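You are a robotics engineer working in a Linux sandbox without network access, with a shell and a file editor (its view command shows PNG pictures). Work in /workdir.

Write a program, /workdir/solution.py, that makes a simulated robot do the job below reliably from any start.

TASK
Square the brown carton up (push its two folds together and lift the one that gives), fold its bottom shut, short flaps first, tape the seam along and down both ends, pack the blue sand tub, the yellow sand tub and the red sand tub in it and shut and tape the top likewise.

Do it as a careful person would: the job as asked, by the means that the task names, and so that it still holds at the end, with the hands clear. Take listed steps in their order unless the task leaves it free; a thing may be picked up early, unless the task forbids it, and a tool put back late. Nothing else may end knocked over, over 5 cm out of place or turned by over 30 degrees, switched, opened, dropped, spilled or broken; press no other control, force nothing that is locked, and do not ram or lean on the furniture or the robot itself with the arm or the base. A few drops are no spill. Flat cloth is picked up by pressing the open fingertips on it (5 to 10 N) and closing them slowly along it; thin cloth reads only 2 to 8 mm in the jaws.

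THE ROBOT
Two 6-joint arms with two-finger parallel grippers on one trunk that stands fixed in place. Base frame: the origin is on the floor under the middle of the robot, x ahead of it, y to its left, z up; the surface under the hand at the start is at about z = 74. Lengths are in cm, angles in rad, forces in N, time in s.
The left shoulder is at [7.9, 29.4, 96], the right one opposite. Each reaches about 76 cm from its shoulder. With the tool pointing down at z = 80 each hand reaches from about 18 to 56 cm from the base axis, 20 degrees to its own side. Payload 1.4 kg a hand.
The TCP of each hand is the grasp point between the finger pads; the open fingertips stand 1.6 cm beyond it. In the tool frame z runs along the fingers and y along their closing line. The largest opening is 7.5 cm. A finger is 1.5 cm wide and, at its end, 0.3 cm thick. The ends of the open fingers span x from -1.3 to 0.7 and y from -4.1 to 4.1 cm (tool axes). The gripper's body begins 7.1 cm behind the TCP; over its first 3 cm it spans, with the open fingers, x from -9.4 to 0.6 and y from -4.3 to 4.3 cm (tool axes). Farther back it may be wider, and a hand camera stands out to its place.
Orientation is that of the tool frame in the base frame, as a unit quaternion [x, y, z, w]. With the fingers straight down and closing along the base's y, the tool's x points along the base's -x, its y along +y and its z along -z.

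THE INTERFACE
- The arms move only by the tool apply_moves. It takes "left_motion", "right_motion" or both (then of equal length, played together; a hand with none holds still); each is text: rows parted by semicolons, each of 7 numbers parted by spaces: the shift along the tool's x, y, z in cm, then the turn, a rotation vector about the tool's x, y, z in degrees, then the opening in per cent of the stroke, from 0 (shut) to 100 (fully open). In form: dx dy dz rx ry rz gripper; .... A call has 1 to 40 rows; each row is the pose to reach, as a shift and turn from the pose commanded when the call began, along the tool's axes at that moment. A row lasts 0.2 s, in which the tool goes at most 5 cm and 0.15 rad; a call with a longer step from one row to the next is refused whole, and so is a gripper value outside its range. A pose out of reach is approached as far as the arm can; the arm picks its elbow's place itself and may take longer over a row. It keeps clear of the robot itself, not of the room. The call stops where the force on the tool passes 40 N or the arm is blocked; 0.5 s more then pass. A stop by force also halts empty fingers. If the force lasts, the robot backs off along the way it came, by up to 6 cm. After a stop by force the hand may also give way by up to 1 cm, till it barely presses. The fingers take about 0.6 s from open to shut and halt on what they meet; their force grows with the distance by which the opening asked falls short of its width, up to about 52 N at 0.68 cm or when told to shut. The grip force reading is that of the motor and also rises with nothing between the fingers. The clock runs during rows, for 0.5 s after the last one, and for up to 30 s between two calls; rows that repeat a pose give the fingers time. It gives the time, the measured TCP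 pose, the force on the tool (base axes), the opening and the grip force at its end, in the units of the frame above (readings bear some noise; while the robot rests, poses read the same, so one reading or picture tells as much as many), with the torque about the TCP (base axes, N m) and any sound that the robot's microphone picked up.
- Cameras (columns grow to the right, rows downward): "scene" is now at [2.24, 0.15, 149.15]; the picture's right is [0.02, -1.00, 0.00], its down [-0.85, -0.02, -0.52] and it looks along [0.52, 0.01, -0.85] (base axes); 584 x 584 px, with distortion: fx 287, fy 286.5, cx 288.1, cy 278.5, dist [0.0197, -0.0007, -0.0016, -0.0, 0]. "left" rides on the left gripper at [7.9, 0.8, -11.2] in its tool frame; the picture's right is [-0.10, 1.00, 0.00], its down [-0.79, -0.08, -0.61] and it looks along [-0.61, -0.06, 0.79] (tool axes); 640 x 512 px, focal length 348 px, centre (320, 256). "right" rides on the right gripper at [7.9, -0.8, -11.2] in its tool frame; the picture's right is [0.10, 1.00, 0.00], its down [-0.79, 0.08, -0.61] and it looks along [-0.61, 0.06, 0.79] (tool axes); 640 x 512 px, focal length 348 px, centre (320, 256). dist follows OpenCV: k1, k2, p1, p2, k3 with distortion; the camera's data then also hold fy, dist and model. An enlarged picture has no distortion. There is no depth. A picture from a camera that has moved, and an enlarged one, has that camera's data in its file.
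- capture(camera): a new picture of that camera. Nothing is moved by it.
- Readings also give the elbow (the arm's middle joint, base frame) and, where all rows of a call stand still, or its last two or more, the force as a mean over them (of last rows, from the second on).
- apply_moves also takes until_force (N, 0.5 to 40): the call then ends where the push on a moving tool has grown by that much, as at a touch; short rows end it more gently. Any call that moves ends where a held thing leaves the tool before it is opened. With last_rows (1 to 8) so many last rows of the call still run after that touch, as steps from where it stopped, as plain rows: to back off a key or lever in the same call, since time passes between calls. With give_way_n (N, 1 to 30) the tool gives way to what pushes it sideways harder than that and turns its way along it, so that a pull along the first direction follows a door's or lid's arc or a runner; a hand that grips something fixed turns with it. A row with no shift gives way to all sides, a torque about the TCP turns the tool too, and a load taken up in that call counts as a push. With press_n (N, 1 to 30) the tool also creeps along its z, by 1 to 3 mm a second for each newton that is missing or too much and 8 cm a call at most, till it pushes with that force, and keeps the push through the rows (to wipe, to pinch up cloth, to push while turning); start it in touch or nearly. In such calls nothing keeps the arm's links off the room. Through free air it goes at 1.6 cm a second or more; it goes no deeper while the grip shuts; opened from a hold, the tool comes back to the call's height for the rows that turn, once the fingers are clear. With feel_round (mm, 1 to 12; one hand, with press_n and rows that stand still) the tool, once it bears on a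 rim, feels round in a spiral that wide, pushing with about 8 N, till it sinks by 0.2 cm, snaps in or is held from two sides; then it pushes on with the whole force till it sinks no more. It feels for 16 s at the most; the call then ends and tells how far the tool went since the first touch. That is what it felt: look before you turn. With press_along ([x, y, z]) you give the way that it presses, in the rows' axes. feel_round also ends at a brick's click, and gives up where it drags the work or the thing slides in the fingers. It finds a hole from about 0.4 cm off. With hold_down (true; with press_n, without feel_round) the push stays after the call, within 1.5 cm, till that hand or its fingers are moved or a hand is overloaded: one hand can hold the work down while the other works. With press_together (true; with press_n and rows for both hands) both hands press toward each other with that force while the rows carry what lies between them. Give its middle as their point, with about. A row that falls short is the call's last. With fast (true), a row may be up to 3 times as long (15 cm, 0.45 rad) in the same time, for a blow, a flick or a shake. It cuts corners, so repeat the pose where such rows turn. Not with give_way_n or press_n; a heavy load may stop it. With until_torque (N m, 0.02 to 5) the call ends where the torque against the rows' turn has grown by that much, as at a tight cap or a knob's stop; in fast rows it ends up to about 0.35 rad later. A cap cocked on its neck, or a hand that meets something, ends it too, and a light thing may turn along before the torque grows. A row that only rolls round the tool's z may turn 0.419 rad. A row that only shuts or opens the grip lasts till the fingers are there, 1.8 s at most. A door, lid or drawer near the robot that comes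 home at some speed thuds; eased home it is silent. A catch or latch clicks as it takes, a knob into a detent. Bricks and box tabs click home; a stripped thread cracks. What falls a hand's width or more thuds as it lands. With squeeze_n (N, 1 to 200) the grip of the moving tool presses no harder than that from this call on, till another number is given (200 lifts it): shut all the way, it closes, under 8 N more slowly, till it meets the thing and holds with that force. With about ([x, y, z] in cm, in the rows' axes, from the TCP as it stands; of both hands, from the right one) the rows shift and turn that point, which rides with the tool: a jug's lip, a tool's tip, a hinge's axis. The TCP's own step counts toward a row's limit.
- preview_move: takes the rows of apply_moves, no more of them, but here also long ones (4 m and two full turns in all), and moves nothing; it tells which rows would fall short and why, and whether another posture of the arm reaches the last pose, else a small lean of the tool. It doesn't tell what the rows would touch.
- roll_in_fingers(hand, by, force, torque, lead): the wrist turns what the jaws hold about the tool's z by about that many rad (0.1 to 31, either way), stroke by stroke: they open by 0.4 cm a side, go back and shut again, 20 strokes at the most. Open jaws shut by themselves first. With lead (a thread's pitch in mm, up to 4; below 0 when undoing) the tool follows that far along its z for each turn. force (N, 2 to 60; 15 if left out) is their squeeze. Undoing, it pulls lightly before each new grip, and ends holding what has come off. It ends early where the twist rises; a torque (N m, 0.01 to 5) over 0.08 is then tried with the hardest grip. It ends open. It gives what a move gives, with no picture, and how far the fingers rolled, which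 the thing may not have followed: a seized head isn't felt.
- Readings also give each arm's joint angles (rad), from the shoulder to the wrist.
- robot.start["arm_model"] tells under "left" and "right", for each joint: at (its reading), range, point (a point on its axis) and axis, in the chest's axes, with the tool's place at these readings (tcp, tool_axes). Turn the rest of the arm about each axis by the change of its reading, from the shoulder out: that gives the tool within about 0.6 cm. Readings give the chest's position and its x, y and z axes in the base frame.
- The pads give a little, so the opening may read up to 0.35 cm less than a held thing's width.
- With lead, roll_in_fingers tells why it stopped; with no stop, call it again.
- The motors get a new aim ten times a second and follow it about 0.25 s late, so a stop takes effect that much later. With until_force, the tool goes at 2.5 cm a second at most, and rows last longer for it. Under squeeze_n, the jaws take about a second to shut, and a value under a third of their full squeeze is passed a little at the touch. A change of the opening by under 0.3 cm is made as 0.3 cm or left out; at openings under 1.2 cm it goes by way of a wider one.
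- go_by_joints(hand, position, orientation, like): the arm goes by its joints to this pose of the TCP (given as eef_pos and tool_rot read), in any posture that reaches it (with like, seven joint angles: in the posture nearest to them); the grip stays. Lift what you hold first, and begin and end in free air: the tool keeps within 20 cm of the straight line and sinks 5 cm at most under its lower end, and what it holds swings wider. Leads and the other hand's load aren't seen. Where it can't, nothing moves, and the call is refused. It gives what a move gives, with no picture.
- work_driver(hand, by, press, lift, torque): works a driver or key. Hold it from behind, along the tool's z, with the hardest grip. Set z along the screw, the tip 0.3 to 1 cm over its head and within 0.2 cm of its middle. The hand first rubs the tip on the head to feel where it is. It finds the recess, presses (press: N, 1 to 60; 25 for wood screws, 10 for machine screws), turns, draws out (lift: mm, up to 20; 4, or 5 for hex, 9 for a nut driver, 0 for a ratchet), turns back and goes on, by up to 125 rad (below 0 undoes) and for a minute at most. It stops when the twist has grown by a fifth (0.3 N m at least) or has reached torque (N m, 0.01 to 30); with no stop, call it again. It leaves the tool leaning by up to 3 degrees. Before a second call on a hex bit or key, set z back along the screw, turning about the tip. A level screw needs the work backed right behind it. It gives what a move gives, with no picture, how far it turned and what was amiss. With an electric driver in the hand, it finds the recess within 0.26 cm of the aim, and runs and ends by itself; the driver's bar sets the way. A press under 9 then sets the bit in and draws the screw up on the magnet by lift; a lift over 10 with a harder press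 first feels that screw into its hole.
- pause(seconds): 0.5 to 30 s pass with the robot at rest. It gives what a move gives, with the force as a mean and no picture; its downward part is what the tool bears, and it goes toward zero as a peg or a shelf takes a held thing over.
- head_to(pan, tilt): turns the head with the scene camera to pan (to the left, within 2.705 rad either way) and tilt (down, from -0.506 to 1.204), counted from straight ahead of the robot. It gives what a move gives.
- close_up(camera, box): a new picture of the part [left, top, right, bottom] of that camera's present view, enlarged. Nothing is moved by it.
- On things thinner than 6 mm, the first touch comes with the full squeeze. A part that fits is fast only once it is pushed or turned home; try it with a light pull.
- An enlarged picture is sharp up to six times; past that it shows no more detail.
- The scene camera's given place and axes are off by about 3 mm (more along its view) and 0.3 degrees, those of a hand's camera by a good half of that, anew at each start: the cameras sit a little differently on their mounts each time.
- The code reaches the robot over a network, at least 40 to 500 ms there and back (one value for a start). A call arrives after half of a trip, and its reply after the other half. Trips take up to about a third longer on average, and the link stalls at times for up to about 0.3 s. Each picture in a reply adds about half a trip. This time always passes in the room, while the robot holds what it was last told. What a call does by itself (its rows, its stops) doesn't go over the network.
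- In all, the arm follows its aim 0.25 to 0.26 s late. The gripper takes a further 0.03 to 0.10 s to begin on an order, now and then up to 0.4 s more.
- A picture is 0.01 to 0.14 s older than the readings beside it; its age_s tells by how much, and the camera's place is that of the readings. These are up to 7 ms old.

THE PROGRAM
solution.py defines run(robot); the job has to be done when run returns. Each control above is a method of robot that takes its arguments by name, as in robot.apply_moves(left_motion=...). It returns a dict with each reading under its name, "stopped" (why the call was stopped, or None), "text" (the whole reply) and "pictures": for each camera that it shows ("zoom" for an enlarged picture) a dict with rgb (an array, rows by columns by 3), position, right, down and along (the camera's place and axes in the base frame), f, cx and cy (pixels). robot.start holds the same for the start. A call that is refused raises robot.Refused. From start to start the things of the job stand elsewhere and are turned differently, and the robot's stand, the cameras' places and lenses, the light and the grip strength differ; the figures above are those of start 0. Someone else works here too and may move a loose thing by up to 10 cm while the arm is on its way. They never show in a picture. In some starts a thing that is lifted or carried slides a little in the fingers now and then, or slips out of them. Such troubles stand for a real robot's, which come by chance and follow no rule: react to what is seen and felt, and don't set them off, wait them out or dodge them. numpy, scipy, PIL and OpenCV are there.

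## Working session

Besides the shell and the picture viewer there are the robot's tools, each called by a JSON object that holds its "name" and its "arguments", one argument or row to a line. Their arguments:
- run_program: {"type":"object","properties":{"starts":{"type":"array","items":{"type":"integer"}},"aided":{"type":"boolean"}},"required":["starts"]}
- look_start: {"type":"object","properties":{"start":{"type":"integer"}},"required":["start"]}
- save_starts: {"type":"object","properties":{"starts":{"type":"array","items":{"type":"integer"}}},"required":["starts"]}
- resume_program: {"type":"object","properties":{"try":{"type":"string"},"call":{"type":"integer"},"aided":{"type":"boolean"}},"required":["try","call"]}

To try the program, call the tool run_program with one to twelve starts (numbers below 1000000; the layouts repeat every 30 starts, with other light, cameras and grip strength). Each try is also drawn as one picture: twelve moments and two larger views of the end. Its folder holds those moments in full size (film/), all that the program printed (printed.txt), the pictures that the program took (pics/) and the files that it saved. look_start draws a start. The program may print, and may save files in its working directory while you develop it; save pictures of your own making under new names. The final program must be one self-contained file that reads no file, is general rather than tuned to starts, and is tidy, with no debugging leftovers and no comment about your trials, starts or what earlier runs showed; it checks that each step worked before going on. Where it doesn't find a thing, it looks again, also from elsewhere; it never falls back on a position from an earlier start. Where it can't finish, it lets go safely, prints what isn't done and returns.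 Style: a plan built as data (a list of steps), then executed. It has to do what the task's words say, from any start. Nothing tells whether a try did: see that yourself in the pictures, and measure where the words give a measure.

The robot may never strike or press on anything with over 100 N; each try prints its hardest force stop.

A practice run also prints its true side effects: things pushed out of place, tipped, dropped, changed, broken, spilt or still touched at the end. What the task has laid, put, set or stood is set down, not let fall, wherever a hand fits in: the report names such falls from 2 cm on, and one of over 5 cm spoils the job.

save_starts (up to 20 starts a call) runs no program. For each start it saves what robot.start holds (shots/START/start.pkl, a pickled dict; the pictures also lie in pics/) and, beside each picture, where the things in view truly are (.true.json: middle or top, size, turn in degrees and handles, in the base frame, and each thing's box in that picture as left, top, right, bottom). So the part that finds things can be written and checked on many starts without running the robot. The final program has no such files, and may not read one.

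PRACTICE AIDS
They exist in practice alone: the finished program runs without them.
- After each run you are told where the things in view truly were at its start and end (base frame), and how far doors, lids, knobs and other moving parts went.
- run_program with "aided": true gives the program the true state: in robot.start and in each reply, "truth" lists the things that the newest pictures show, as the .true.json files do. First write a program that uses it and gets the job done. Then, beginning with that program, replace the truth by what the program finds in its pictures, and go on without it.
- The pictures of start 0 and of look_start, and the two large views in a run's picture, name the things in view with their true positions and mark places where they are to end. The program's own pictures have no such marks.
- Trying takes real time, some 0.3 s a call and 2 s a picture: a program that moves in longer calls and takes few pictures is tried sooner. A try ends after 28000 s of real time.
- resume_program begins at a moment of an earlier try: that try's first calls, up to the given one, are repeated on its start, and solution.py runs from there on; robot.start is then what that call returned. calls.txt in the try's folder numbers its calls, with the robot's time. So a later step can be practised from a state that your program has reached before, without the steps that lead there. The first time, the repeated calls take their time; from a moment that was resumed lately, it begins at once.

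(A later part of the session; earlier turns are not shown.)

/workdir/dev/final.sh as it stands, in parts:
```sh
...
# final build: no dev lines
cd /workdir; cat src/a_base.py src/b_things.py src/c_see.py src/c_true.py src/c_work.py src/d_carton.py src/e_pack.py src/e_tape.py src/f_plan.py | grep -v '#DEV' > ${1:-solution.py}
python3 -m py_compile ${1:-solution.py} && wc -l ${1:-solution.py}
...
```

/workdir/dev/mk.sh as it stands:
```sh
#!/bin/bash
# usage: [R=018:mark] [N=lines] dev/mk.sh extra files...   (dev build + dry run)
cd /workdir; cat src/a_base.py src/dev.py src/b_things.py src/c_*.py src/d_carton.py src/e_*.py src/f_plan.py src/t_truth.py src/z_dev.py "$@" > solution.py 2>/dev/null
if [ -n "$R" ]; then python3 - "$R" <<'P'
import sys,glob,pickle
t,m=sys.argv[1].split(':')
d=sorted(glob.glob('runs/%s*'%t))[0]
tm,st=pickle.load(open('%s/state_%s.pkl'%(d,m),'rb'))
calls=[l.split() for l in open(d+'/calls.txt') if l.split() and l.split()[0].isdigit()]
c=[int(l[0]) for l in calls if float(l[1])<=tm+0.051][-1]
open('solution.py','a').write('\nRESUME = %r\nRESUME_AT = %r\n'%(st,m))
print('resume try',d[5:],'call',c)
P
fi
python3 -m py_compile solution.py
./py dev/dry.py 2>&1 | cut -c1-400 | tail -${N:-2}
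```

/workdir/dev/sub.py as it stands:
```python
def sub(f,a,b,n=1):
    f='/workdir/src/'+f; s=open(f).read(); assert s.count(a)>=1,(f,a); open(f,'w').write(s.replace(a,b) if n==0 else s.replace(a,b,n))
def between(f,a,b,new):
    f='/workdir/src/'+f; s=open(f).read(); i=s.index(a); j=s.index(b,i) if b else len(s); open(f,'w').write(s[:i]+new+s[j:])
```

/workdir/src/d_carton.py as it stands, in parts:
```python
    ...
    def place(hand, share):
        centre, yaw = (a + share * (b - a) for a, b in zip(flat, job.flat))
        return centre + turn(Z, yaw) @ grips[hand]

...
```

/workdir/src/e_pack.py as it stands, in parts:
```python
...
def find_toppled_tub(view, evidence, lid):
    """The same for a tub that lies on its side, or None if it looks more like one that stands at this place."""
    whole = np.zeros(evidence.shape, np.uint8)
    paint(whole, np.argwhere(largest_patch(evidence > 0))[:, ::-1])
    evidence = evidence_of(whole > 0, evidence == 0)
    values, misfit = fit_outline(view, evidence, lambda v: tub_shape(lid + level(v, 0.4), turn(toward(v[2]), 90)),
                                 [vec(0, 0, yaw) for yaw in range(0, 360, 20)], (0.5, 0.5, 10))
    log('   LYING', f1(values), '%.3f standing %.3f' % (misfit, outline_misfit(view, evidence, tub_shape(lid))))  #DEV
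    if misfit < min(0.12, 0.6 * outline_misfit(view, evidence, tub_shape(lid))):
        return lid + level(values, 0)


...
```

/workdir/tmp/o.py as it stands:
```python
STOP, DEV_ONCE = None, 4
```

```bash
cd /workdir && grep -v "ANG\|BENT\|BOX\|CONFIRM" runs/099_start40/log.txt | grep -v "^t.*w\(7.5\|0.0\|6.6\)" | cut -c1-150
```

```text
   SEEN blue sand tub [0.99] (42.7 20.2) err (-0.5 -0.1)
   HAND tub (-0.5 0.9 -0.0) cover 0.97
   LYING (2.2 -0.1 184.5) 0.276 standing 0.352
t896 l (42.2 21.1 77.6) e(0.0 0.1 -0.0) w5.1 
t898 l (42.2 21.1 83.6) e(-0.1 -0.1 -0.3) w5.1 
t901 l (41.3 20.6 79.6) e(0.1 -0.1 0.0) w5.1 
TOPPLED {'name': 'blue sand tub', 'centre': [42.9, 19.9, 76.9], 'size': [5.2, 5.2, 4.2], 'yaw': -105.0, 'tilt': 86, 'foot_top_z': [73.8, 79.9]}
   SEEN red sand tub [0.99] (51.7 20.0) err (-0.6 -0.1)
   HAND tub (-0.5 0.9 0.1) cover 0.97
   LYING (1.4 -0.5 165.8) 0.249 standing 0.312
t920 l (51.2 21.0 77.7) e(0.0 -0.1 0.1) w5.0 
t922 l (51.2 21.0 83.7) e(-0.1 -0.2 -0.3) w5.0 
t925 l (50.4 20.8 79.6) e(-0.1 0.1 -0.0) w5.0 
TOPPLED {'name': 'red sand tub', 'centre': [52.7, 20.5, 76.9], 'size': [5.2, 5.2, 4.2], 'yaw': -120.0, 'tilt': 86, 'foot_top_z': [73.6, 80.2]}
   SEEN yellow sand tub [0.95] (47.1 11.6) err (-0.4 0.1)
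   HAND tub (-0.0 0.6 -0.3) cover 0.94
   LYING (-0.3 -0.1 326.0) 0.242 standing 0.213
t946 l (47.1 12.2 77.3) e(-0.1 -0.2 0.1) w5.0 
t948 l (47.1 12.2 83.3) e(-0.2 0.0 -0.3) w5.0 
t951 l (45.7 12.2 79.6) e(-0.1 -0.1 0.2) w5.0 
TOPPLED {'name': 'yellow sand tub', 'centre': [48.1, 11.4, 76.9], 'size': [5.2, 5.2, 4.2], 'yaw': -109.0, 'tilt': 86, 'foot_top_z': [73.1, 80.7]}
== 17 pack the blue tub
   SEEN yellow sand tub [0.35, 0.75] (48.6 11.8) err (0.5 0.4)
   SEEN red sand tub [0.28, 0.77] (52.2 20.3) err (-0.5 -0.2)
   SEEN blue sand tub [0.35, 0.77] (42.4 19.7) err (-0.5 -0.2)
   direct blue -1.3
   pass blue left (42.4 19.7 78.6) (37.2 0.0 78.2) 2.493032507748583
   HAND tub (-0.5 1.0 0.6) cover 0.53
   LYING (0.2 -0.1 75.5) 0.092 standing 0.153
TROUBLE the tub has been moved [('pack', 1853), ('fetch_tub', 1841), ('take_tub', 1772), ('find_tub', 1762)]
   PACKED blue 0.0
   PACKED blue 0.0
FAILED 17 pack the blue tub
== 17 pack the blue tub
   SEEN yellow sand tub [0.35, 0.77] (48.6 11.7) err (0.5 0.3)
   SEEN red sand tub [0.27, 0.77] (52.2 20.3) err (-0.5 -0.2)
   SEEN blue sand tub [0.35, 0.77] (42.4 19.7) err (-0.5 -0.2)
   direct blue -1.3
   pass blue left (42.4 19.7 78.6) (37.2 0.0 78.2) 2.4930325078986284
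   HAND tub (-0.6 1.0 0.6) cover 0.53
   LYING (0.3 -0.1 73.8) 0.094 standing 0.155
TROUBLE the tub has been moved [('pack', 1853), ('fetch_tub', 1841), ('take_tub', 1772), ('find_tub', 1762)]
   PACKED blue 0.0
   PACKED blue 0.0
FAILED 17 pack the blue tub
== 17 pack the blue tub
   SEEN yellow sand tub [0.35, 0.76] (48.6 11.7) err (0.5 0.3)
   SEEN red sand tub [0.28, 0.78] (52.2 20.3) err (-0.5 -0.2)
   SEEN blue sand tub [0.35, 0.77] (42.4 19.7) err (-0.5 -0.2)
   direct blue -1.3
   pass blue left (42.4 19.7 78.6) (37.2 0.0 78.2) 2.493032507745313
   HAND tub (-0.6 0.9 0.5) cover 0.53
   LYING (0.3 -0.1 76.2) 0.086 standing 0.157
t1038 l (42.1 20.5 77.6) e(0.1 -0.2 0.3) w5.0 
t1039 l (42.1 20.5 83.6) e(-0.2 0.0 -0.2) w5.0 
t1043 l (37.2 0.0 82.2) e(-0.2 0.1 0.0) w4.9 
t1045 l (37.2 0.0 76.9) e(-0.0 -0.2 0.8) w4.9 
   SEEN blue sand tub [0.33, 0.81, 0.33, 0.81] (38.0 -0.5) err (-0.0 0.2)
   direct blue 2.274152142958422
   HAND tub (-0.5 -0.3 0.4) cover 0.49
   LYING (0.3 -0.1 165.7) 0.076 standing 0.174
t1070 r (37.7 -1.0 77.2) e(-0.1 -0.0 0.2) w4.8 
t1071 r (37.7 -1.0 83.2) e(-0.2 -0.2 -0.2) w4.8 
t1075 r (45.7 -22.9 97.9) e(0.0 0.0 0.1) w4.8 
t1080 r (45.5 -20.2 80.4) e(0.0 0.1 0.2) w4.8 
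t1081 r (45.5 -20.6 77.6) e(0.2 0.1 0.2) w4.8 
   CARTON (45.4 -20.7 79.3) yaw 94 roll 0 pitch 0 a 87
   TUB [46.0, -19.5, 76.8] 86
   PACKED blue 7.7
MARK 17 1092.4
== 18 pack the yellow tub
   SEEN red sand tub [0.27, 0.77] (52.2 20.3) err (-0.5 -0.2)
   SEEN yellow sand tub [0.34, 0.77] (48.6 11.7) err (0.5 0.3)
   direct yellow 3
   HAND tub (-0.2 -0.2 0.3) cover 0.44
   LYING (-0.2 0.2 63.5) 0.067 standing 0.254
t1112 r (48.2 11.7 77.6) e(-0.0 0.1 0.5) w4.2 
t1114 r (48.2 11.7 83.6) e(-0.2 -0.1 -0.3) w4.2 
t1119 r (43.8 -16.7 97.9) e(-0.0 0.1 -0.2) w4.2 
t1123 r (43.6 -14.0 80.4) e(-0.1 0.2 0.1) w4.2 
t1125 r (43.6 -14.0 77.6) e(0.2 0.1 0.4) w4.2 
   CARTON (45.4 -20.7 79.3) yaw 94 roll -0 pitch 0 a 87
t1126 r (43.6 -14.0 77.6) e(0.2 0.2 0.3) w6.5 
t1130 r (43.8 -16.7 97.9) e(0.0 0.0 -0.3) w6.5 
t1135 r (20.0 -50.0 97.0) e(0.3 -0.1 0.0) w6.5 
   TUB [44.0, -14.1, 77.2] 86
   PACKED yellow 7.2
MARK 18 1134.8
== 19 pack the red tub
   SEEN red sand tub [0.27, 0.78] (52.2 20.3) err (-0.5 -0.2)
   direct red -1.3
   pass red left (52.2 20.3 78.6) (37.2 0.0 78.2) 3
   HAND tub (-0.9 1.0 0.7) cover 0.56
   LYING (-0.0 0.3 54.7) 0.091 standing 0.171
t1152 l (51.2 21.5 77.6) e(-0.1 -0.0 0.2) w4.8 
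t1154 l (51.2 21.5 83.6) e(0.0 -0.0 -0.3) w4.8 
t1158 l (37.2 0.0 82.2) e(-0.2 0.1 -0.2) w4.8 
t1160 l (37.2 0.0 76.9) e(0.2 -0.2 0.5) w4.8 
   SEEN red sand tub [0.3, 0.87, 0.31, 0.85] (39.2 -1.0) err (-0.1 0.1)
   direct red 3
   HAND tub (-1.2 0.4 -0.8) cover 0.87
   LYING (2.0 -1.1 75.3) 0.117 standing 0.516
t1185 r (40.0 -1.7 77.2) e(0.0 0.2 0.3) w5.4 
t1186 r (40.0 -1.7 83.2) e(-0.1 -0.1 -0.4) w5.4 
t1191 r (44.2 -24.8 97.9) e(0.1 0.2 -0.1) w5.4 
t1195 r (44.4 -27.4 80.4) e(0.2 0.1 0.3) w5.4 
t1197 r (44.4 -27.4 77.6) e(0.1 0.0 0.3) w5.4 
   CARTON (45.4 -20.7 79.2) yaw 94 roll 0 pitch 0 a 87
t1198 r (44.4 -27.4 77.6) e(0.2 0.1 0.2) w6.5 
   TUB [44.1, -26.0, 77.2] 85
   PACKED red 5.1
MARK 19 1207.7
```

```bash
cd /workdir && cat > tmp/e.py <<'E'
from sub import *
sub('e_pack.py', "min(0.12, 0.6 * outline_misfit", "min(0.15, 0.85 * outline_misfit")
sub('e_pack.py', '"""The same for a tub that lies on its side, or None if it looks more like one that stands at this place."""', '"""Where a tub lies on its side in a hand\'s picture, or None if it looks more like one that stands."""')
E
PYTHONPATH=dev ./py tmp/e.py && dev/mk.sh tmp/o.py
```

```text
The carton is packed and taped.
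DRY OK arms gap 1.7 time 898 cpu 24.6
```

{"name": "run_program", "arguments": {
  "starts": [51,52,54,55,56,57,58,59,62,65,66,68],
  "aided": true
}}

```text
start 51: the program ran to its end; ended at 1309 s after 611 calls; force stops 0; side effects: none; picture: runs/100_start51/film.png
truly, at the start (base frame, cm): blue sand tub middle [47.1, 15.3, 76.5], turned -116.0 degrees; brown carton inside top [42.6, -15.2, 81.8], turned -92.0 degrees; yellow sand tub middle [48.7, 5.6, 76.5], turned -78.0 degrees; red sand tub middle [55.8, 12.6, 76.5], turned -109.0 degrees; brown carton left bottom flap middle [38.7, -11.6, 74.8], turned to 0.0 degrees (shut 90.0, open 0.0); brown carton front bottom flap middle [38.2, -15.1, 74.2], turned to 0.0 degrees (shut 90.0, open 0.0); folded yellow t-shirt middle [51.8, 35.8, 77.1], turned -89.0 degrees; brown carton back bottom flap middle [37.8, -30.1, 75.1], turned to 0.0 degrees (shut 90.0, open 0.0); folded yellow t-shirt middle [52.9, 35.1, 75.0], turned -91.0 degrees; brown carton left wall middle [47.2, -11.9, 74.8], turned to 2.0 degrees (shut 90.0, open 0.0); brown carton back wall middle [46.6, -30.4, 75.1], turned to 178.0 degrees (shut 90.0, open 0.0); brown carton left top flap middle [55.7, -12.1, 74.8], turned to 0.0 degrees (shut 90.0, open 0.0); brown carton front top flap middle [56.0, -15.7, 74.2], turned to 0.0 degrees (shut 90.0, open 0.0); brown carton back top flap middle [55.5, -30.6, 75.1], turned to 0.0 degrees (shut 90.0, open 0.0); order tray middle [50.5, 10.2, 74.6], turned -97.0 degrees
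truly, at the end (base frame, cm): red sand tub middle [50.7, -27.5, 76.8], turned -150.0 degrees; brown carton back wall middle [41.3, -26.9, 79.2], turned to 91.1 degrees (shut 90.0, open 0.0); folded yellow t-shirt middle [51.8, 35.8, 77.1], turned -89.0 degrees; brown carton back top flap middle [44.2, -24.5, 84.3], turned to 90.2 degrees (shut 90.0, open 0.0); folded yellow t-shirt middle [52.9, 35.1, 75.0], turned -91.0 degrees; brown carton right top flap middle [51.8, -27.6, 83.9], turned to 89.9 degrees (shut 90.0, open 0.0); brown carton back bottom flap middle [44.2, -24.5, 74.2], turned to 90.0 degrees (shut 90.0, open 0.0); brown carton left top flap middle [42.5, -16.2, 83.9], turned to 89.9 degrees (shut 90.0, open 0.0); brown carton right wall middle [54.2, -30.5, 79.2], turned to 88.9 degrees (shut 90.0, open 0.0); red tape gun middle [55.5, -54.5, 76.9], turned 1.0 degrees
truly, parts that move: brown carton left bottom flap turns from 90 (shut) to 0 (open) degrees: 0 at the start, 0 to 146 on the way, 89.7 at the end; brown carton front bottom flap turns from 90 (shut) to 0 (open) degrees: 0 at the start, -35.1 to 90.3 on the way, 89.9 at the end; brown carton back bottom flap turns from 90 (shut) to 0 (open) degrees: 0 at the start, -19.2 to 90.3 on the way, 90 at the end; brown carton left wall turns from 90 (shut) to 0 (open) degrees: 2 at the start, 2 to 135 on the way, 88.9 at the end; brown carton back wall turns from 90 (shut) to 0 (open) degrees: 178 at the start, 45 to 178 on the way, 91.1 at the end; brown carton left top flap turns from 90 (shut) to 0 (open) degrees: 0 at the start, 0 to 126.2 on the way, 89.9 at the end; brown carton front top flap turns from 90 (shut) to 0 (open) degrees: 0 at the start, -23.5 to 90.3 on the way, 90.2 at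 the end; brown carton back top flap turns from 90 (shut) to 0 (open) degrees: 0 at the start, -34 to 90.3 on the way, 90.2 at the end
The carton is packed and taped.

start 52: the program ran to its end; ended at 1279 s after 613 calls; force stops 0; side effects: none; picture: runs/100_start52/film.png
truly, at the start (base frame, cm): brown carton middle [47.8, -11.4, 74.2], turned -76.0 degrees; blue sand tub middle [46.9, 18.2, 76.5], turned -111.0 degrees; brown carton inside top [43.5, -12.4, 81.8], turned -76.0 degrees; yellow sand tub middle [49.4, 8.7, 76.5], turned -73.0 degrees; red sand tub middle [55.8, 16.2, 76.5], turned -104.0 degrees; brown carton left bottom flap middle [38.8, -9.9, 74.8], turned to 0.0 degrees (shut 90.0, open 0.0); brown carton front bottom flap middle [39.2, -13.5, 74.2], turned to 0.0 degrees (shut 90.0, open 0.0); brown carton left wall middle [47.0, -8.0, 74.8], turned to 2.0 degrees (shut 90.0, open 0.0); brown carton back bottom flap middle [42.7, -28.0, 75.1], turned to 0.0 degrees (shut 90.0, open 0.0); folded yellow t-shirt middle [51.8, 40.8, 77.1], turned -89.0 degrees; folded yellow t-shirt middle [52.9, 40.1, 75.0], turned -91.0 degrees; brown carton back wall middle [51.4, -25.9, 75.1], turned to 178.0 degrees (shut 90.0, open 0.0); brown carton left top flap middle [55.3, -6.0, 74.8], turned to 0.0 degrees (shut 90.0, open 0.0); brown carton front top flap middle [56.5, -9.3, 74.2], turned to 0.0 degrees (shut 90.0, open 0.0); brown carton back top flap middle [60.0, -23.8, 75.1], turned to 0.0 degrees (shut 90.0, open 0.0); order tray middle [50.7, 13.3, 74.6], turned -92.0 degrees
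truly, at the end (base frame, cm): red sand tub middle [50.7, -26.9, 76.8], turned -117.0 degrees; folded yellow t-shirt middle [51.8, 40.8, 77.1], turned -89.0 degrees; brown carton back wall middle [41.5, -26.9, 79.2], turned to 91.1 degrees (shut 90.0, open 0.0); brown carton back top flap middle [44.4, -24.4, 84.3], turned to 90.2 degrees (shut 90.0, open 0.0); folded yellow t-shirt middle [52.9, 40.1, 75.0], turned -91.0 degrees; brown carton right top flap middle [52.0, -27.3, 83.9], turned to 89.9 degrees (shut 90.0, open 0.0); brown carton back bottom flap middle [44.4, -24.4, 74.2], turned to 90.0 degrees (shut 90.0, open 0.0); brown carton left top flap middle [42.4, -16.1, 83.9], turned to 89.9 degrees (shut 90.0, open 0.0); red tape gun middle [54.8, -51.0, 76.9], turned -14.0 degrees; brown carton right wall middle [54.6, -30.1, 79.2], turned to 88.9 degrees (shut 90.0, open 0.0); tea towel middle [52.7, -68.9, 76.1], its own corners [[41.5, -69.5, 74.1], [50.6, -73.7, 74.1], [65.5, -71.2, 74.1], [51.2, -71.6, 79.9]], 20% lying open
truly, parts that move: brown carton left bottom flap turns from 90 (shut) to 0 (open) degrees: 0 at the start, 0 to 146.5 on the way, 89.7 at the end; brown carton front bottom flap turns from 90 (shut) to 0 (open) degrees: 0 at the start, -34.8 to 90.3 on the way, 89.9 at the end; brown carton left wall turns from 90 (shut) to 0 (open) degrees: 2 at the start, 2 to 135 on the way, 88.9 at the end; brown carton back bottom flap turns from 90 (shut) to 0 (open) degrees: 0 at the start, -20.5 to 90.3 on the way, 90 at the end; brown carton back wall turns from 90 (shut) to 0 (open) degrees: 178 at the start, 45 to 178 on the way, 91.1 at the end; brown carton left top flap turns from 90 (shut) to 0 (open) degrees: 0 at the start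, 0 to 126 on the way, 89.9 at the end; brown carton front top flap turns from 90 (shut) to 0 (open) degrees: 0 at the start, -21.4 to 90.3 on the way, 90.2 at the end; brown carton back top flap turns from 90 (shut) to 0 (open) degrees: 0 at the start, -33.7 to 90.3 on the way, 90.2 at the end
The carton is packed and taped.

start 54: the program ran to its end; ended at 1271 s after 610 calls; force stops 0; side effects: none; picture: runs/100_start54/film.png
truly, at the start (base frame, cm): blue sand tub middle [49.1, 12.9, 76.5], turned -103.0 degrees; brown carton inside top [44.1, -16.6, 81.8], turned -94.0 degrees; yellow sand tub middle [52.9, 3.9, 76.5], turned -65.0 degrees; red sand tub middle [58.3, 12.2, 76.5], turned -96.0 degrees; brown carton left bottom flap middle [40.3, -12.8, 74.8], turned to 0.0 degrees (shut 90.0, open 0.0); brown carton front bottom flap middle [39.7, -16.3, 74.2], turned to 0.0 degrees (shut 90.0, open 0.0); folded yellow t-shirt middle [51.8, 35.8, 77.1], turned -89.0 degrees; folded yellow t-shirt middle [52.9, 35.1, 75.0], turned -91.0 degrees; brown carton back bottom flap middle [38.6, -31.2, 75.1], turned to 0.0 degrees (shut 90.0, open 0.0); brown carton left wall middle [48.8, -13.4, 74.8], turned to 2.0 degrees (shut 90.0, open 0.0); brown carton back wall middle [47.5, -31.9, 75.1], turned to 178.0 degrees (shut 90.0, open 0.0); brown carton left top flap middle [57.3, -14.0, 74.8], turned to 0.0 degrees (shut 90.0, open 0.0); brown carton front top flap middle [57.4, -17.5, 74.2], turned to 0.0 degrees (shut 90.0, open 0.0); brown carton back top flap middle [56.4, -32.5, 75.1], turned to 0.0 degrees (shut 90.0, open 0.0); order tray middle [53.6, 8.7, 74.6], turned -84.0 degrees
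truly, at the end (base frame, cm): red sand tub middle [50.4, -27.2, 76.8], turned -136.0 degrees; brown carton back wall middle [41.0, -26.7, 79.2], turned to 91.2 degrees (shut 90.0, open 0.0); folded yellow t-shirt middle [51.8, 35.8, 77.1], turned -89.0 degrees; brown carton back top flap middle [44.0, -24.2, 84.3], turned to 90.2 degrees (shut 90.0, open 0.0); folded yellow t-shirt middle [52.9, 35.1, 75.0], turned -91.0 degrees; brown carton right top flap middle [51.5, -27.3, 83.9], turned to 89.9 degrees (shut 90.0, open 0.0); brown carton back bottom flap middle [44.0, -24.2, 74.2], turned to 90.0 degrees (shut 90.0, open 0.0); brown carton left top flap middle [42.2, -15.9, 83.9], turned to 89.9 degrees (shut 90.0, open 0.0); brown carton right wall middle [54.0, -30.2, 79.2], turned to 88.8 degrees (shut 90.0, open 0.0)
truly, parts that move: brown carton left bottom flap turns from 90 (shut) to 0 (open) degrees: 0 at the start, 0 to 146.1 on the way, 89.7 at the end; brown carton front bottom flap turns from 90 (shut) to 0 (open) degrees: 0 at the start, -34.6 to 90.3 on the way, 89.9 at the end; brown carton back bottom flap turns from 90 (shut) to 0 (open) degrees: 0 at the start, -19.6 to 90.3 on the way, 90 at the end; brown carton left wall turns from 90 (shut) to 0 (open) degrees: 2 at the start, 2 to 135 on the way, 88.8 at the end; brown carton back wall turns from 90 (shut) to 0 (open) degrees: 178 at the start, 45 to 178 on the way, 91.2 at the end; brown carton left top flap turns from 90 (shut) to 0 (open) degrees: 0 at the start, 0 to 125 on the way, 89.9 at the end; brown carton front top flap turns from 90 (shut) to 0 (open) degrees: 0 at the start, -24.5 to 90.3 on the way, 90.2 at the end; brown carton back top flap turns from 90 (shut) to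 0 (open) degrees: 0 at the start, -33.9 to 90.3 on the way, 90.2 at the end
The carton is packed and taped.

start 55: the program ran to its end; ended at 1389 s after 639 calls; force stops 0; side effects: none; picture: runs/100_start55/film.png
truly, at the start (base frame, cm): brown carton middle [46.5, -6.0, 74.2], turned -90.0 degrees; blue sand tub middle [44.5, 23.7, 76.5], turned -109.0 degrees; brown carton inside top [42.0, -6.0, 81.8], turned -90.0 degrees; yellow sand tub middle [47.3, 14.3, 76.5], turned -71.0 degrees; red sand tub middle [53.5, 22.0, 76.5], turned -102.0 degrees; brown carton front bottom flap middle [37.6, -6.0, 74.2], turned to 0.0 degrees (shut 90.0, open 0.0); brown carton left bottom flap middle [38.0, -2.5, 74.8], turned to 0.0 degrees (shut 90.0, open 0.0); order tray middle [48.5, 19.0, 74.6], turned -90.0 degrees; brown carton back bottom flap middle [37.6, -21.0, 75.1], turned to 0.0 degrees (shut 90.0, open 0.0); brown carton left wall middle [46.5, -2.5, 74.8], turned to 2.0 degrees (shut 90.0, open 0.0); brown carton back wall middle [46.5, -21.0, 75.1], turned to 178.0 degrees (shut 90.0, open 0.0); folded yellow t-shirt middle [46.8, 45.8, 77.1], turned -89.0 degrees; folded yellow t-shirt middle [47.9, 45.1, 75.0], turned -91.0 degrees; brown carton left top flap middle [55.0, -2.5, 74.8], turned to 0.0 degrees (shut 90.0, open 0.0); brown carton front top flap middle [55.4, -6.0, 74.2], turned to 0.0 degrees (shut 90.0, open 0.0); brown carton back top flap middle [55.4, -21.0, 75.1], turned to 0.0 degrees (shut 90.0, open 0.0)
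truly, at the end (base frame, cm): red sand tub middle [51.0, -22.5, 76.8], turned -155.0 degrees; folded yellow t-shirt middle [46.8, 45.8, 77.1], turned -89.0 degrees; folded yellow t-shirt middle [47.9, 45.1, 75.0], turned -91.0 degrees; tea towel middle [47.5, -63.9, 75.9], its own corners [[36.3, -64.6, 74.1], [45.6, -68.7, 74.1], [60.7, -66.0, 74.1], [46.2, -66.6, 79.5]], 20% lying open; brown carton back wall middle [41.1, -21.8, 79.2], turned to 91.0 degrees (shut 90.0, open 0.0); red tape gun middle [50.6, -43.7, 76.9], turned 5.0 degrees; brown carton back top flap middle [44.0, -19.4, 84.3], turned to 90.2 degrees (shut 90.0, open 0.0); order tray middle [48.5, 19.0, 74.6], turned -90.0 degrees; brown carton right top flap middle [51.6, -22.4, 83.9], turned to 89.9 degrees (shut 90.0, open 0.0)
truly, parts that move: brown carton front bottom flap turns from 90 (shut) to 0 (open) degrees: 0 at the start, -35.1 to 90.2 on the way, 89.9 at the end; brown carton left bottom flap turns from 90 (shut) to 0 (open) degrees: 0 at the start, 0 to 145.4 on the way, 89.7 at the end; brown carton back bottom flap turns from 90 (shut) to 0 (open) degrees: 0 at the start, -19 to 90.3 on the way, 90 at the end; brown carton left wall turns from 90 (shut) to 0 (open) degrees: 2 at the start, 2 to 135 on the way, 89 at the end; brown carton back wall turns from 90 (shut) to 0 (open) degrees: 178 at the start, 45 to 178 on the way, 91 at the end; brown carton left top flap turns from 90 (shut) to 0 (open) degrees: 0 at the start, 0 to 124.1 on the way, 89.9 at the end; brown carton front top flap turns from 90 (shut) to 0 (open) degrees: 0 at the start, -21.6 to 90.3 on the way, 90.2 at the end; brown carton back top flap turns from 90 (shut) to 0 (open) degrees: 0 at the start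, -33.9 to 90.3 on the way, 90.2 at the end
Trouble with "pack the blue tub": the tub has been moved.
The carton is packed and taped.

start 56: the program ran to its end; ended at 1438 s after 612 calls; force stops 0; side effects: none; picture: runs/100_start56/film.png
truly, at the start (base frame, cm): blue sand tub middle [50.8, 14.2, 76.5], turned -122.0 degrees; brown carton inside top [44.0, -17.9, 81.8], turned -90.0 degrees; yellow sand tub middle [51.3, 4.4, 76.5], turned -84.0 degrees; red sand tub middle [59.1, 10.5, 76.5], turned -115.0 degrees; brown carton left bottom flap middle [39.9, -14.4, 74.8], turned to 0.0 degrees (shut 90.0, open 0.0); brown carton front bottom flap middle [39.6, -17.9, 74.2], turned to 0.0 degrees (shut 90.0, open 0.0); brown carton back bottom flap middle [39.6, -32.9, 75.1], turned to 0.0 degrees (shut 90.0, open 0.0); brown carton left wall middle [48.4, -14.4, 74.8], turned to 2.0 degrees (shut 90.0, open 0.0); brown carton back wall middle [48.5, -32.9, 75.1], turned to 178.0 degrees (shut 90.0, open 0.0); folded yellow t-shirt middle [51.8, 35.8, 77.1], turned -89.0 degrees; brown carton left top flap middle [56.9, -14.4, 74.8], turned to 0.0 degrees (shut 90.0, open 0.0); brown carton front top flap middle [57.3, -17.9, 74.2], turned to 0.0 degrees (shut 90.0, open 0.0); folded yellow t-shirt middle [52.9, 35.1, 75.0], turned -91.0 degrees; brown carton back top flap middle [57.3, -32.9, 75.1], turned to 0.0 degrees (shut 90.0, open 0.0); order tray middle [53.6, 8.7, 74.6], turned -103.0 degrees
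truly, at the end (base frame, cm): brown carton middle [52.8, -16.9, 79.2], turned -49.0 degrees; red sand tub middle [51.0, -27.5, 76.8], turned -156.0 degrees; brown carton back wall middle [41.3, -27.2, 79.2], turned to 91.1 degrees (shut 90.0, open 0.0); folded yellow t-shirt middle [51.8, 35.8, 77.1], turned -89.0 degrees; brown carton back top flap middle [44.2, -24.7, 84.3], turned to 90.2 degrees (shut 90.0, open 0.0); folded yellow t-shirt middle [52.9, 35.1, 75.0], turned -91.0 degrees; brown carton right top flap middle [51.8, -27.7, 83.9], turned to 89.9 degrees (shut 90.0, open 0.0); brown carton back bottom flap middle [44.2, -24.7, 74.2], turned to 90.0 degrees (shut 90.0, open 0.0); brown carton left top flap middle [42.3, -16.4, 83.9], turned to 89.9 degrees (shut 90.0, open 0.0); brown carton right wall middle [54.3, -30.5, 79.2], turned to 88.9 degrees (shut 90.0, open 0.0)
truly, parts that move: brown carton left bottom flap turns from 90 (shut) to 0 (open) degrees: 0 at the start, 0 to 146 on the way, 89.7 at the end; brown carton front bottom flap turns from 90 (shut) to 0 (open) degrees: 0 at the start, -34.7 to 90.3 on the way, 89.9 at the end; brown carton back bottom flap turns from 90 (shut) to 0 (open) degrees: 0 at the start, -19.8 to 90.3 on the way, 90 at the end; brown carton left wall turns from 90 (shut) to 0 (open) degrees: 2 at the start, 2 to 135 on the way, 88.9 at the end; brown carton back wall turns from 90 (shut) to 0 (open) degrees: 178 at the start, 45 to 178 on the way, 91.1 at the end; brown carton left top flap turns from 90 (shut) to 0 (open) degrees: 0 at the start, 0 to 125 on the way, 89.9 at the end; brown carton front top flap turns from 90 (shut) to 0 (open) degrees: 0 at the start, -23.3 to 90.3 on the way, 90.2 at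 the end; brown carton back top flap turns from 90 (shut) to 0 (open) degrees: 0 at the start, -33.8 to 90.3 on the way, 90.2 at the end
The carton is packed and taped.

start 57: the program ran to its end; ended at 1316 s after 593 calls; force stops 0; side effects: none; picture: runs/100_start57/film.png
truly, at the start (base frame, cm): brown carton middle [51.5, -7.3, 74.2], turned -89.0 degrees; blue sand tub middle [50.7, 25.7, 76.5], turned -129.0 degrees; brown carton inside top [47.0, -7.4, 81.8], turned -89.0 degrees; yellow sand tub middle [50.0, 15.9, 76.5], turned -92.0 degrees; red sand tub middle [58.5, 21.0, 76.5], turned -123.0 degrees; brown carton left bottom flap middle [42.9, -4.0, 74.8], turned to 0.0 degrees (shut 90.0, open 0.0); order tray middle [52.8, 19.9, 74.6], turned -111.0 degrees; brown carton front bottom flap middle [42.6, -7.5, 74.2], turned to 0.0 degrees (shut 90.0, open 0.0); brown carton back bottom flap middle [42.9, -22.5, 75.1], turned to 0.0 degrees (shut 90.0, open 0.0); brown carton left wall middle [51.4, -3.8, 74.8], turned to 2.0 degrees (shut 90.0, open 0.0); folded yellow t-shirt middle [51.8, 45.8, 77.1], turned -89.0 degrees; folded yellow t-shirt middle [52.9, 45.1, 75.0], turned -91.0 degrees; brown carton back wall middle [51.8, -22.3, 75.1], turned to 178.0 degrees (shut 90.0, open 0.0); brown carton left top flap middle [59.9, -3.6, 74.8], turned to 0.0 degrees (shut 90.0, open 0.0); brown carton front top flap middle [60.3, -7.1, 74.2], turned to 0.0 degrees (shut 90.0, open 0.0)
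truly, at the end (base frame, cm): brown carton middle [54.1, -10.3, 79.2], turned -49.0 degrees; red sand tub middle [45.4, 1.7, 76.1], turned -149.0 degrees; folded yellow t-shirt middle [51.8, 45.8, 77.1], turned -89.0 degrees; folded yellow t-shirt middle [52.9, 45.1, 75.0], turned -91.0 degrees; brown carton back wall middle [42.8, -20.7, 79.2], turned to 91.2 degrees (shut 90.0, open 0.0); tea towel middle [52.7, -63.8, 75.9], its own corners [[41.3, -64.6, 74.1], [50.6, -68.7, 74.1], [65.9, -66.2, 74.1], [52.0, -66.3, 79.7]], 20% lying open; brown carton back top flap middle [45.6, -18.2, 84.3], turned to 89.6 degrees (shut 90.0, open 0.0); order tray middle [52.8, 19.9, 74.6], turned -111.0 degrees
truly, parts that move: brown carton left bottom flap turns from 90 (shut) to 0 (open) degrees: 0 at the start, 0 to 144.2 on the way, 89.7 at the end; brown carton front bottom flap turns from 90 (shut) to 0 (open) degrees: 0 at the start, -34.7 to 90.1 on the way, 89.8 at the end; brown carton back bottom flap turns from 90 (shut) to 0 (open) degrees: 0 at the start, -19.2 to 90.4 on the way, 90 at the end; brown carton left wall turns from 90 (shut) to 0 (open) degrees: 2 at the start, 2 to 135 on the way, 88.8 at the end; brown carton back wall turns from 90 (shut) to 0 (open) degrees: 178 at the start, 45 to 178 on the way, 91.2 at the end; brown carton left top flap turns from 90 (shut) to 0 (open) degrees: 0 at the start, 0 to 117.9 on the way, 89.7 at the end; brown carton front top flap turns from 90 (shut) to 0 (open) degrees: 0 at the start, -22 to 90.2 on the way, 90 at the end; brown carton back top flap turns from 90 (shut) to 0 (open) degrees: 0 at the start, -33.8 to 89.7 on the way, 89.6 at the end
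Trouble with "pack the red tub": the tub has been moved.
The carton is packed and taped.

start 58: the program ran to its end; ended at 1239 s after 603 calls; force stops 0; side effects: none; picture: runs/100_start58/film.png
truly, at the start (base frame, cm): blue sand tub middle [49.5, 13.7, 76.5], turned -109.0 degrees; brown carton inside top [47.0, -16.0, 81.8], turned -90.0 degrees; yellow sand tub middle [52.3, 4.3, 76.5], turned -71.0 degrees; red sand tub middle [58.5, 12.0, 76.5], turned -102.0 degrees; brown carton front bottom flap middle [42.6, -16.0, 74.2], turned to 0.0 degrees (shut 90.0, open 0.0); brown carton left bottom flap middle [43.0, -12.5, 74.8], turned to 0.0 degrees (shut 90.0, open 0.0); brown carton back bottom flap middle [42.6, -31.0, 75.1], turned to 0.0 degrees (shut 90.0, open 0.0); brown carton left wall middle [51.5, -12.5, 74.8], turned to 2.0 degrees (shut 90.0, open 0.0); brown carton back wall middle [51.5, -31.0, 75.1], turned to 178.0 degrees (shut 90.0, open 0.0); order tray middle [53.5, 9.0, 74.6], turned -90.0 degrees; brown carton left top flap middle [60.0, -12.5, 74.8], turned to 0.0 degrees (shut 90.0, open 0.0); brown carton front top flap middle [60.4, -16.0, 74.2], turned to 0.0 degrees (shut 90.0, open 0.0); brown carton back top flap middle [60.4, -31.0, 75.1], turned to 0.0 degrees (shut 90.0, open 0.0); folded yellow t-shirt middle [51.8, 35.8, 77.1], turned -89.0 degrees; folded yellow t-shirt middle [52.9, 35.1, 75.0], turned -91.0 degrees
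truly, at the end (base frame, cm): red sand tub middle [51.7, -26.7, 76.8], turned -114.0 degrees; folded yellow t-shirt middle [51.8, 35.8, 77.1], turned -89.0 degrees; brown carton back wall middle [42.3, -26.3, 79.2], turned to 91.1 degrees (shut 90.0, open 0.0); brown carton back top flap middle [45.2, -23.8, 84.3], turned to 90.2 degrees (shut 90.0, open 0.0); folded yellow t-shirt middle [52.9, 35.1, 75.0], turned -91.0 degrees; brown carton right top flap middle [52.8, -26.9, 83.9], turned to 89.9 degrees (shut 90.0, open 0.0); brown carton back bottom flap middle [45.2, -23.8, 74.2], turned to 90.0 degrees (shut 90.0, open 0.0); brown carton left top flap middle [43.4, -15.6, 83.9], turned to 89.9 degrees (shut 90.0, open 0.0); red tape gun middle [56.0, -53.8, 76.9], turned 6.0 degrees; brown carton right wall middle [55.3, -29.8, 79.2], turned to 88.9 degrees (shut 90.0, open 0.0)
truly, parts that move: brown carton front bottom flap turns from 90 (shut) to 0 (open) degrees: 0 at the start, -35.6 to 90.3 on the way, 89.9 at the end; brown carton left bottom flap turns from 90 (shut) to 0 (open) degrees: 0 at the start, 0 to 146.6 on the way, 89.7 at the end; brown carton back bottom flap turns from 90 (shut) to 0 (open) degrees: 0 at the start, -18.1 to 90.3 on the way, 90 at the end; brown carton left wall turns from 90 (shut) to 0 (open) degrees: 2 at the start, 2 to 135 on the way, 88.9 at the end; brown carton back wall turns from 90 (shut) to 0 (open) degrees: 178 at the start, 45 to 178 on the way, 91.1 at the end; brown carton left top flap turns from 90 (shut) to 0 (open) degrees: 0 at the start, 0 to 125.1 on the way, 89.9 at the end; brown carton front top flap turns from 90 (shut) to 0 (open) degrees: 0 at the start, -22.4 to 90.3 on the way, 90.2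 at the end; brown carton back top flap turns from 90 (shut) to 0 (open) degrees: 0 at the start, -34.1 to 90.3 on the way, 90.2 at the end
The carton is packed and taped.

start 59: the program ran to its end; ended at 1223 s after 599 calls; force stops 0; side effects: none; picture: runs/100_start59/film.png
truly, at the start (base frame, cm): brown carton middle [51.5, -16.0, 74.2], turned -90.0 degrees; blue sand tub middle [49.5, 13.7, 76.5], turned -109.0 degrees; brown carton inside top [47.0, -16.0, 81.8], turned -90.0 degrees; yellow sand tub middle [52.3, 4.3, 76.5], turned -71.0 degrees; red sand tub middle [58.5, 12.0, 76.5], turned -102.0 degrees; brown carton left bottom flap middle [43.0, -12.5, 74.8], turned to 0.0 degrees (shut 90.0, open 0.0); brown carton front bottom flap middle [42.6, -16.0, 74.2], turned to 0.0 degrees (shut 90.0, open 0.0); folded yellow t-shirt middle [51.8, 35.8, 77.1], turned -89.0 degrees; brown carton back bottom flap middle [42.6, -31.0, 75.1], turned to 0.0 degrees (shut 90.0, open 0.0); brown carton left wall middle [51.5, -12.5, 74.8], turned to 2.0 degrees (shut 90.0, open 0.0); folded yellow t-shirt middle [52.9, 35.1, 75.0], turned -91.0 degrees; brown carton back wall middle [51.5, -31.0, 75.1], turned to 178.0 degrees (shut 90.0, open 0.0); brown carton left top flap middle [60.0, -12.5, 74.8], turned to 0.0 degrees (shut 90.0, open 0.0); brown carton front top flap middle [60.4, -16.0, 74.2], turned to 0.0 degrees (shut 90.0, open 0.0); order tray middle [53.5, 9.0, 74.6], turned -90.0 degrees; brown carton back top flap middle [60.4, -31.0, 75.1], turned to 0.0 degrees (shut 90.0, open 0.0)
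truly, at the end (base frame, cm): red sand tub middle [51.8, -26.8, 76.8], turned -130.0 degrees; folded yellow t-shirt middle [51.8, 35.8, 77.1], turned -89.0 degrees; brown carton back wall middle [42.4, -26.4, 79.2], turned to 91.1 degrees (shut 90.0, open 0.0); brown carton back top flap middle [45.3, -23.9, 84.3], turned to 90.2 degrees (shut 90.0, open 0.0); folded yellow t-shirt middle [52.9, 35.1, 75.0], turned -91.0 degrees; brown carton right top flap middle [52.9, -26.9, 83.9], turned to 89.9 degrees (shut 90.0, open 0.0); brown carton back bottom flap middle [45.3, -23.9, 74.2], turned to 90.0 degrees (shut 90.0, open 0.0); brown carton left top flap middle [43.4, -15.7, 83.9], turned to 89.9 degrees (shut 90.0, open 0.0); red tape gun middle [55.9, -53.5, 76.9], turned 6.0 degrees; brown carton right wall middle [55.4, -29.8, 79.2], turned to 88.9 degrees (shut 90.0, open 0.0)
truly, parts that move: brown carton left bottom flap turns from 90 (shut) to 0 (open) degrees: 0 at the start, 0 to 146.5 on the way, 89.7 at the end; brown carton front bottom flap turns from 90 (shut) to 0 (open) degrees: 0 at the start, -35.2 to 90.3 on the way, 90 at the end; brown carton back bottom flap turns from 90 (shut) to 0 (open) degrees: 0 at the start, -20.9 to 90.3 on the way, 90 at the end; brown carton left wall turns from 90 (shut) to 0 (open) degrees: 2 at the start, 2 to 135 on the way, 88.9 at the end; brown carton back wall turns from 90 (shut) to 0 (open) degrees: 178 at the start, 45 to 178 on the way, 91.1 at the end; brown carton left top flap turns from 90 (shut) to 0 (open) degrees: 0 at the start, 0 to 126.9 on the way, 89.9 at the end; brown carton front top flap turns from 90 (shut) to 0 (open) degrees: 0 at the start, -20.9 to 90.3 on the way, 90.2 at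 the end; brown carton back top flap turns from 90 (shut) to 0 (open) degrees: 0 at the start, -34.5 to 90.3 on the way, 90.2 at the end
The carton is packed and taped.

start 62: the program ran to its end; ended at 1261 s after 610 calls; force stops 0; side effects: none; picture: runs/100_start62/film.png
truly, at the start (base frame, cm): brown carton middle [51.5, -18.0, 74.2], turned -82.0 degrees; blue sand tub middle [49.7, 15.9, 76.5], turned -125.0 degrees; brown carton inside top [47.1, -18.6, 81.8], turned -82.0 degrees; yellow sand tub middle [49.7, 6.1, 76.5], turned -88.0 degrees; red sand tub middle [57.8, 11.7, 76.5], turned -119.0 degrees; brown carton left bottom flap middle [42.6, -15.7, 74.8], turned to 0.0 degrees (shut 90.0, open 0.0); brown carton front bottom flap middle [42.7, -19.2, 74.2], turned to 0.0 degrees (shut 90.0, open 0.0); brown carton left wall middle [51.0, -14.6, 74.8], turned to 2.0 degrees (shut 90.0, open 0.0); brown carton back bottom flap middle [44.7, -34.1, 75.1], turned to 0.0 degrees (shut 90.0, open 0.0); order tray middle [52.2, 10.2, 74.6], turned -107.0 degrees; brown carton back wall middle [53.5, -32.9, 75.1], turned to 178.0 degrees (shut 90.0, open 0.0); brown carton left top flap middle [59.4, -13.4, 74.8], turned to 0.0 degrees (shut 90.0, open 0.0); brown carton front top flap middle [60.3, -16.8, 74.2], turned to 0.0 degrees (shut 90.0, open 0.0); brown carton back top flap middle [62.3, -31.7, 75.1], turned to 0.0 degrees (shut 90.0, open 0.0); folded yellow t-shirt middle [56.8, 35.8, 77.1], turned -89.0 degrees; folded yellow t-shirt middle [57.9, 35.1, 75.0], turned -91.0 degrees
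truly, at the end (base frame, cm): brown carton middle [56.4, -17.3, 79.2], turned -50.0 degrees; red sand tub middle [54.1, -27.9, 76.8], turned -136.0 degrees; brown carton back wall middle [44.7, -27.3, 79.2], turned to 91.2 degrees (shut 90.0, open 0.0); brown carton back top flap middle [47.7, -24.9, 84.3], turned to 90.2 degrees (shut 90.0, open 0.0); folded yellow t-shirt middle [56.8, 35.8, 77.1], turned -89.0 degrees; folded yellow t-shirt middle [57.9, 35.1, 75.0], turned -91.0 degrees; brown carton right top flap middle [55.2, -28.0, 83.9], turned to 90.0 degrees (shut 90.0, open 0.0); brown carton back bottom flap middle [47.7, -24.9, 74.2], turned to 90.0 degrees (shut 90.0, open 0.0); brown carton left top flap middle [45.9, -16.6, 83.9], turned to 90.0 degrees (shut 90.0, open 0.0)
truly, parts that move: brown carton left bottom flap turns from 90 (shut) to 0 (open) degrees: 0 at the start, 0 to 142.3 on the way, 89.7 at the end; brown carton front bottom flap turns from 90 (shut) to 0 (open) degrees: 0 at the start, -34.7 to 90.3 on the way, 90 at the end; brown carton left wall turns from 90 (shut) to 0 (open) degrees: 2 at the start, 2 to 135 on the way, 88.8 at the end; brown carton back bottom flap turns from 90 (shut) to 0 (open) degrees: 0 at the start, -19 to 90.3 on the way, 90 at the end; brown carton back wall turns from 90 (shut) to 0 (open) degrees: 178 at the start, 45 to 178 on the way, 91.2 at the end; brown carton left top flap turns from 90 (shut) to 0 (open) degrees: 0 at the start, 0 to 129.9 on the way, 90 at the end; brown carton front top flap turns from 90 (shut) to 0 (open) degrees: 0 at the start, -23.1 to 90.3 on the way, 90.3 at the end; brown carton back top flap turns from 90 (shut) to 0 (open) degrees: 0 at the start, -34.4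 to 90.3 on the way, 90.2 at the end
The carton is packed and taped.

start 65: the program ran to its end; ended at 1251 s after 614 calls; force stops 0; side effects: none; picture: runs/100_start65/film.png
truly, at the start (base frame, cm): brown carton middle [42.8, -6.4, 74.2], turned -90.0 degrees; blue sand tub middle [47.8, 23.9, 76.5], turned -122.0 degrees; brown carton inside top [38.3, -6.4, 81.8], turned -90.0 degrees; yellow sand tub middle [48.4, 14.1, 76.5], turned -85.0 degrees; red sand tub middle [56.2, 20.2, 76.5], turned -116.0 degrees; brown carton front bottom flap middle [33.9, -6.4, 74.2], turned to 0.0 degrees (shut 90.0, open 0.0); brown carton left bottom flap middle [34.3, -2.9, 74.8], turned to 0.0 degrees (shut 90.0, open 0.0); brown carton left wall middle [42.8, -2.9, 74.8], turned to 2.0 degrees (shut 90.0, open 0.0); brown carton back bottom flap middle [34.0, -21.4, 75.1], turned to 0.0 degrees (shut 90.0, open 0.0); brown carton back wall middle [42.9, -21.4, 75.1], turned to 178.0 degrees (shut 90.0, open 0.0); brown carton left top flap middle [51.3, -2.8, 74.8], turned to 0.0 degrees (shut 90.0, open 0.0); brown carton front top flap middle [51.7, -6.3, 74.2], turned to 0.0 degrees (shut 90.0, open 0.0); brown carton back top flap middle [51.7, -21.3, 75.1], turned to 0.0 degrees (shut 90.0, open 0.0); order tray middle [50.6, 18.4, 74.6], turned -104.0 degrees; folded yellow t-shirt middle [46.8, 45.8, 77.1], turned -89.0 degrees; folded yellow t-shirt middle [47.9, 45.1, 75.0], turned -91.0 degrees
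truly, at the end (base frame, cm): brown carton middle [54.6, -8.3, 79.2], turned -50.0 degrees; red sand tub middle [52.5, -18.8, 76.8], turned 162.0 degrees; folded yellow t-shirt middle [46.8, 45.8, 77.1], turned -89.0 degrees; folded yellow t-shirt middle [47.9, 45.1, 75.0], turned -91.0 degrees; tea towel middle [47.7, -63.9, 76.1], its own corners [[36.5, -64.5, 74.1], [45.6, -68.7, 74.1], [60.5, -66.2, 74.1], [46.2, -66.6, 79.9]], 20% lying open; brown carton back wall middle [43.0, -18.5, 79.2], turned to 91.2 degrees (shut 90.0, open 0.0); order tray middle [50.6, 18.4, 74.6], turned -104.0 degrees; brown carton back top flap middle [45.9, -16.0, 84.3], turned to 90.1 degrees (shut 90.0, open 0.0)
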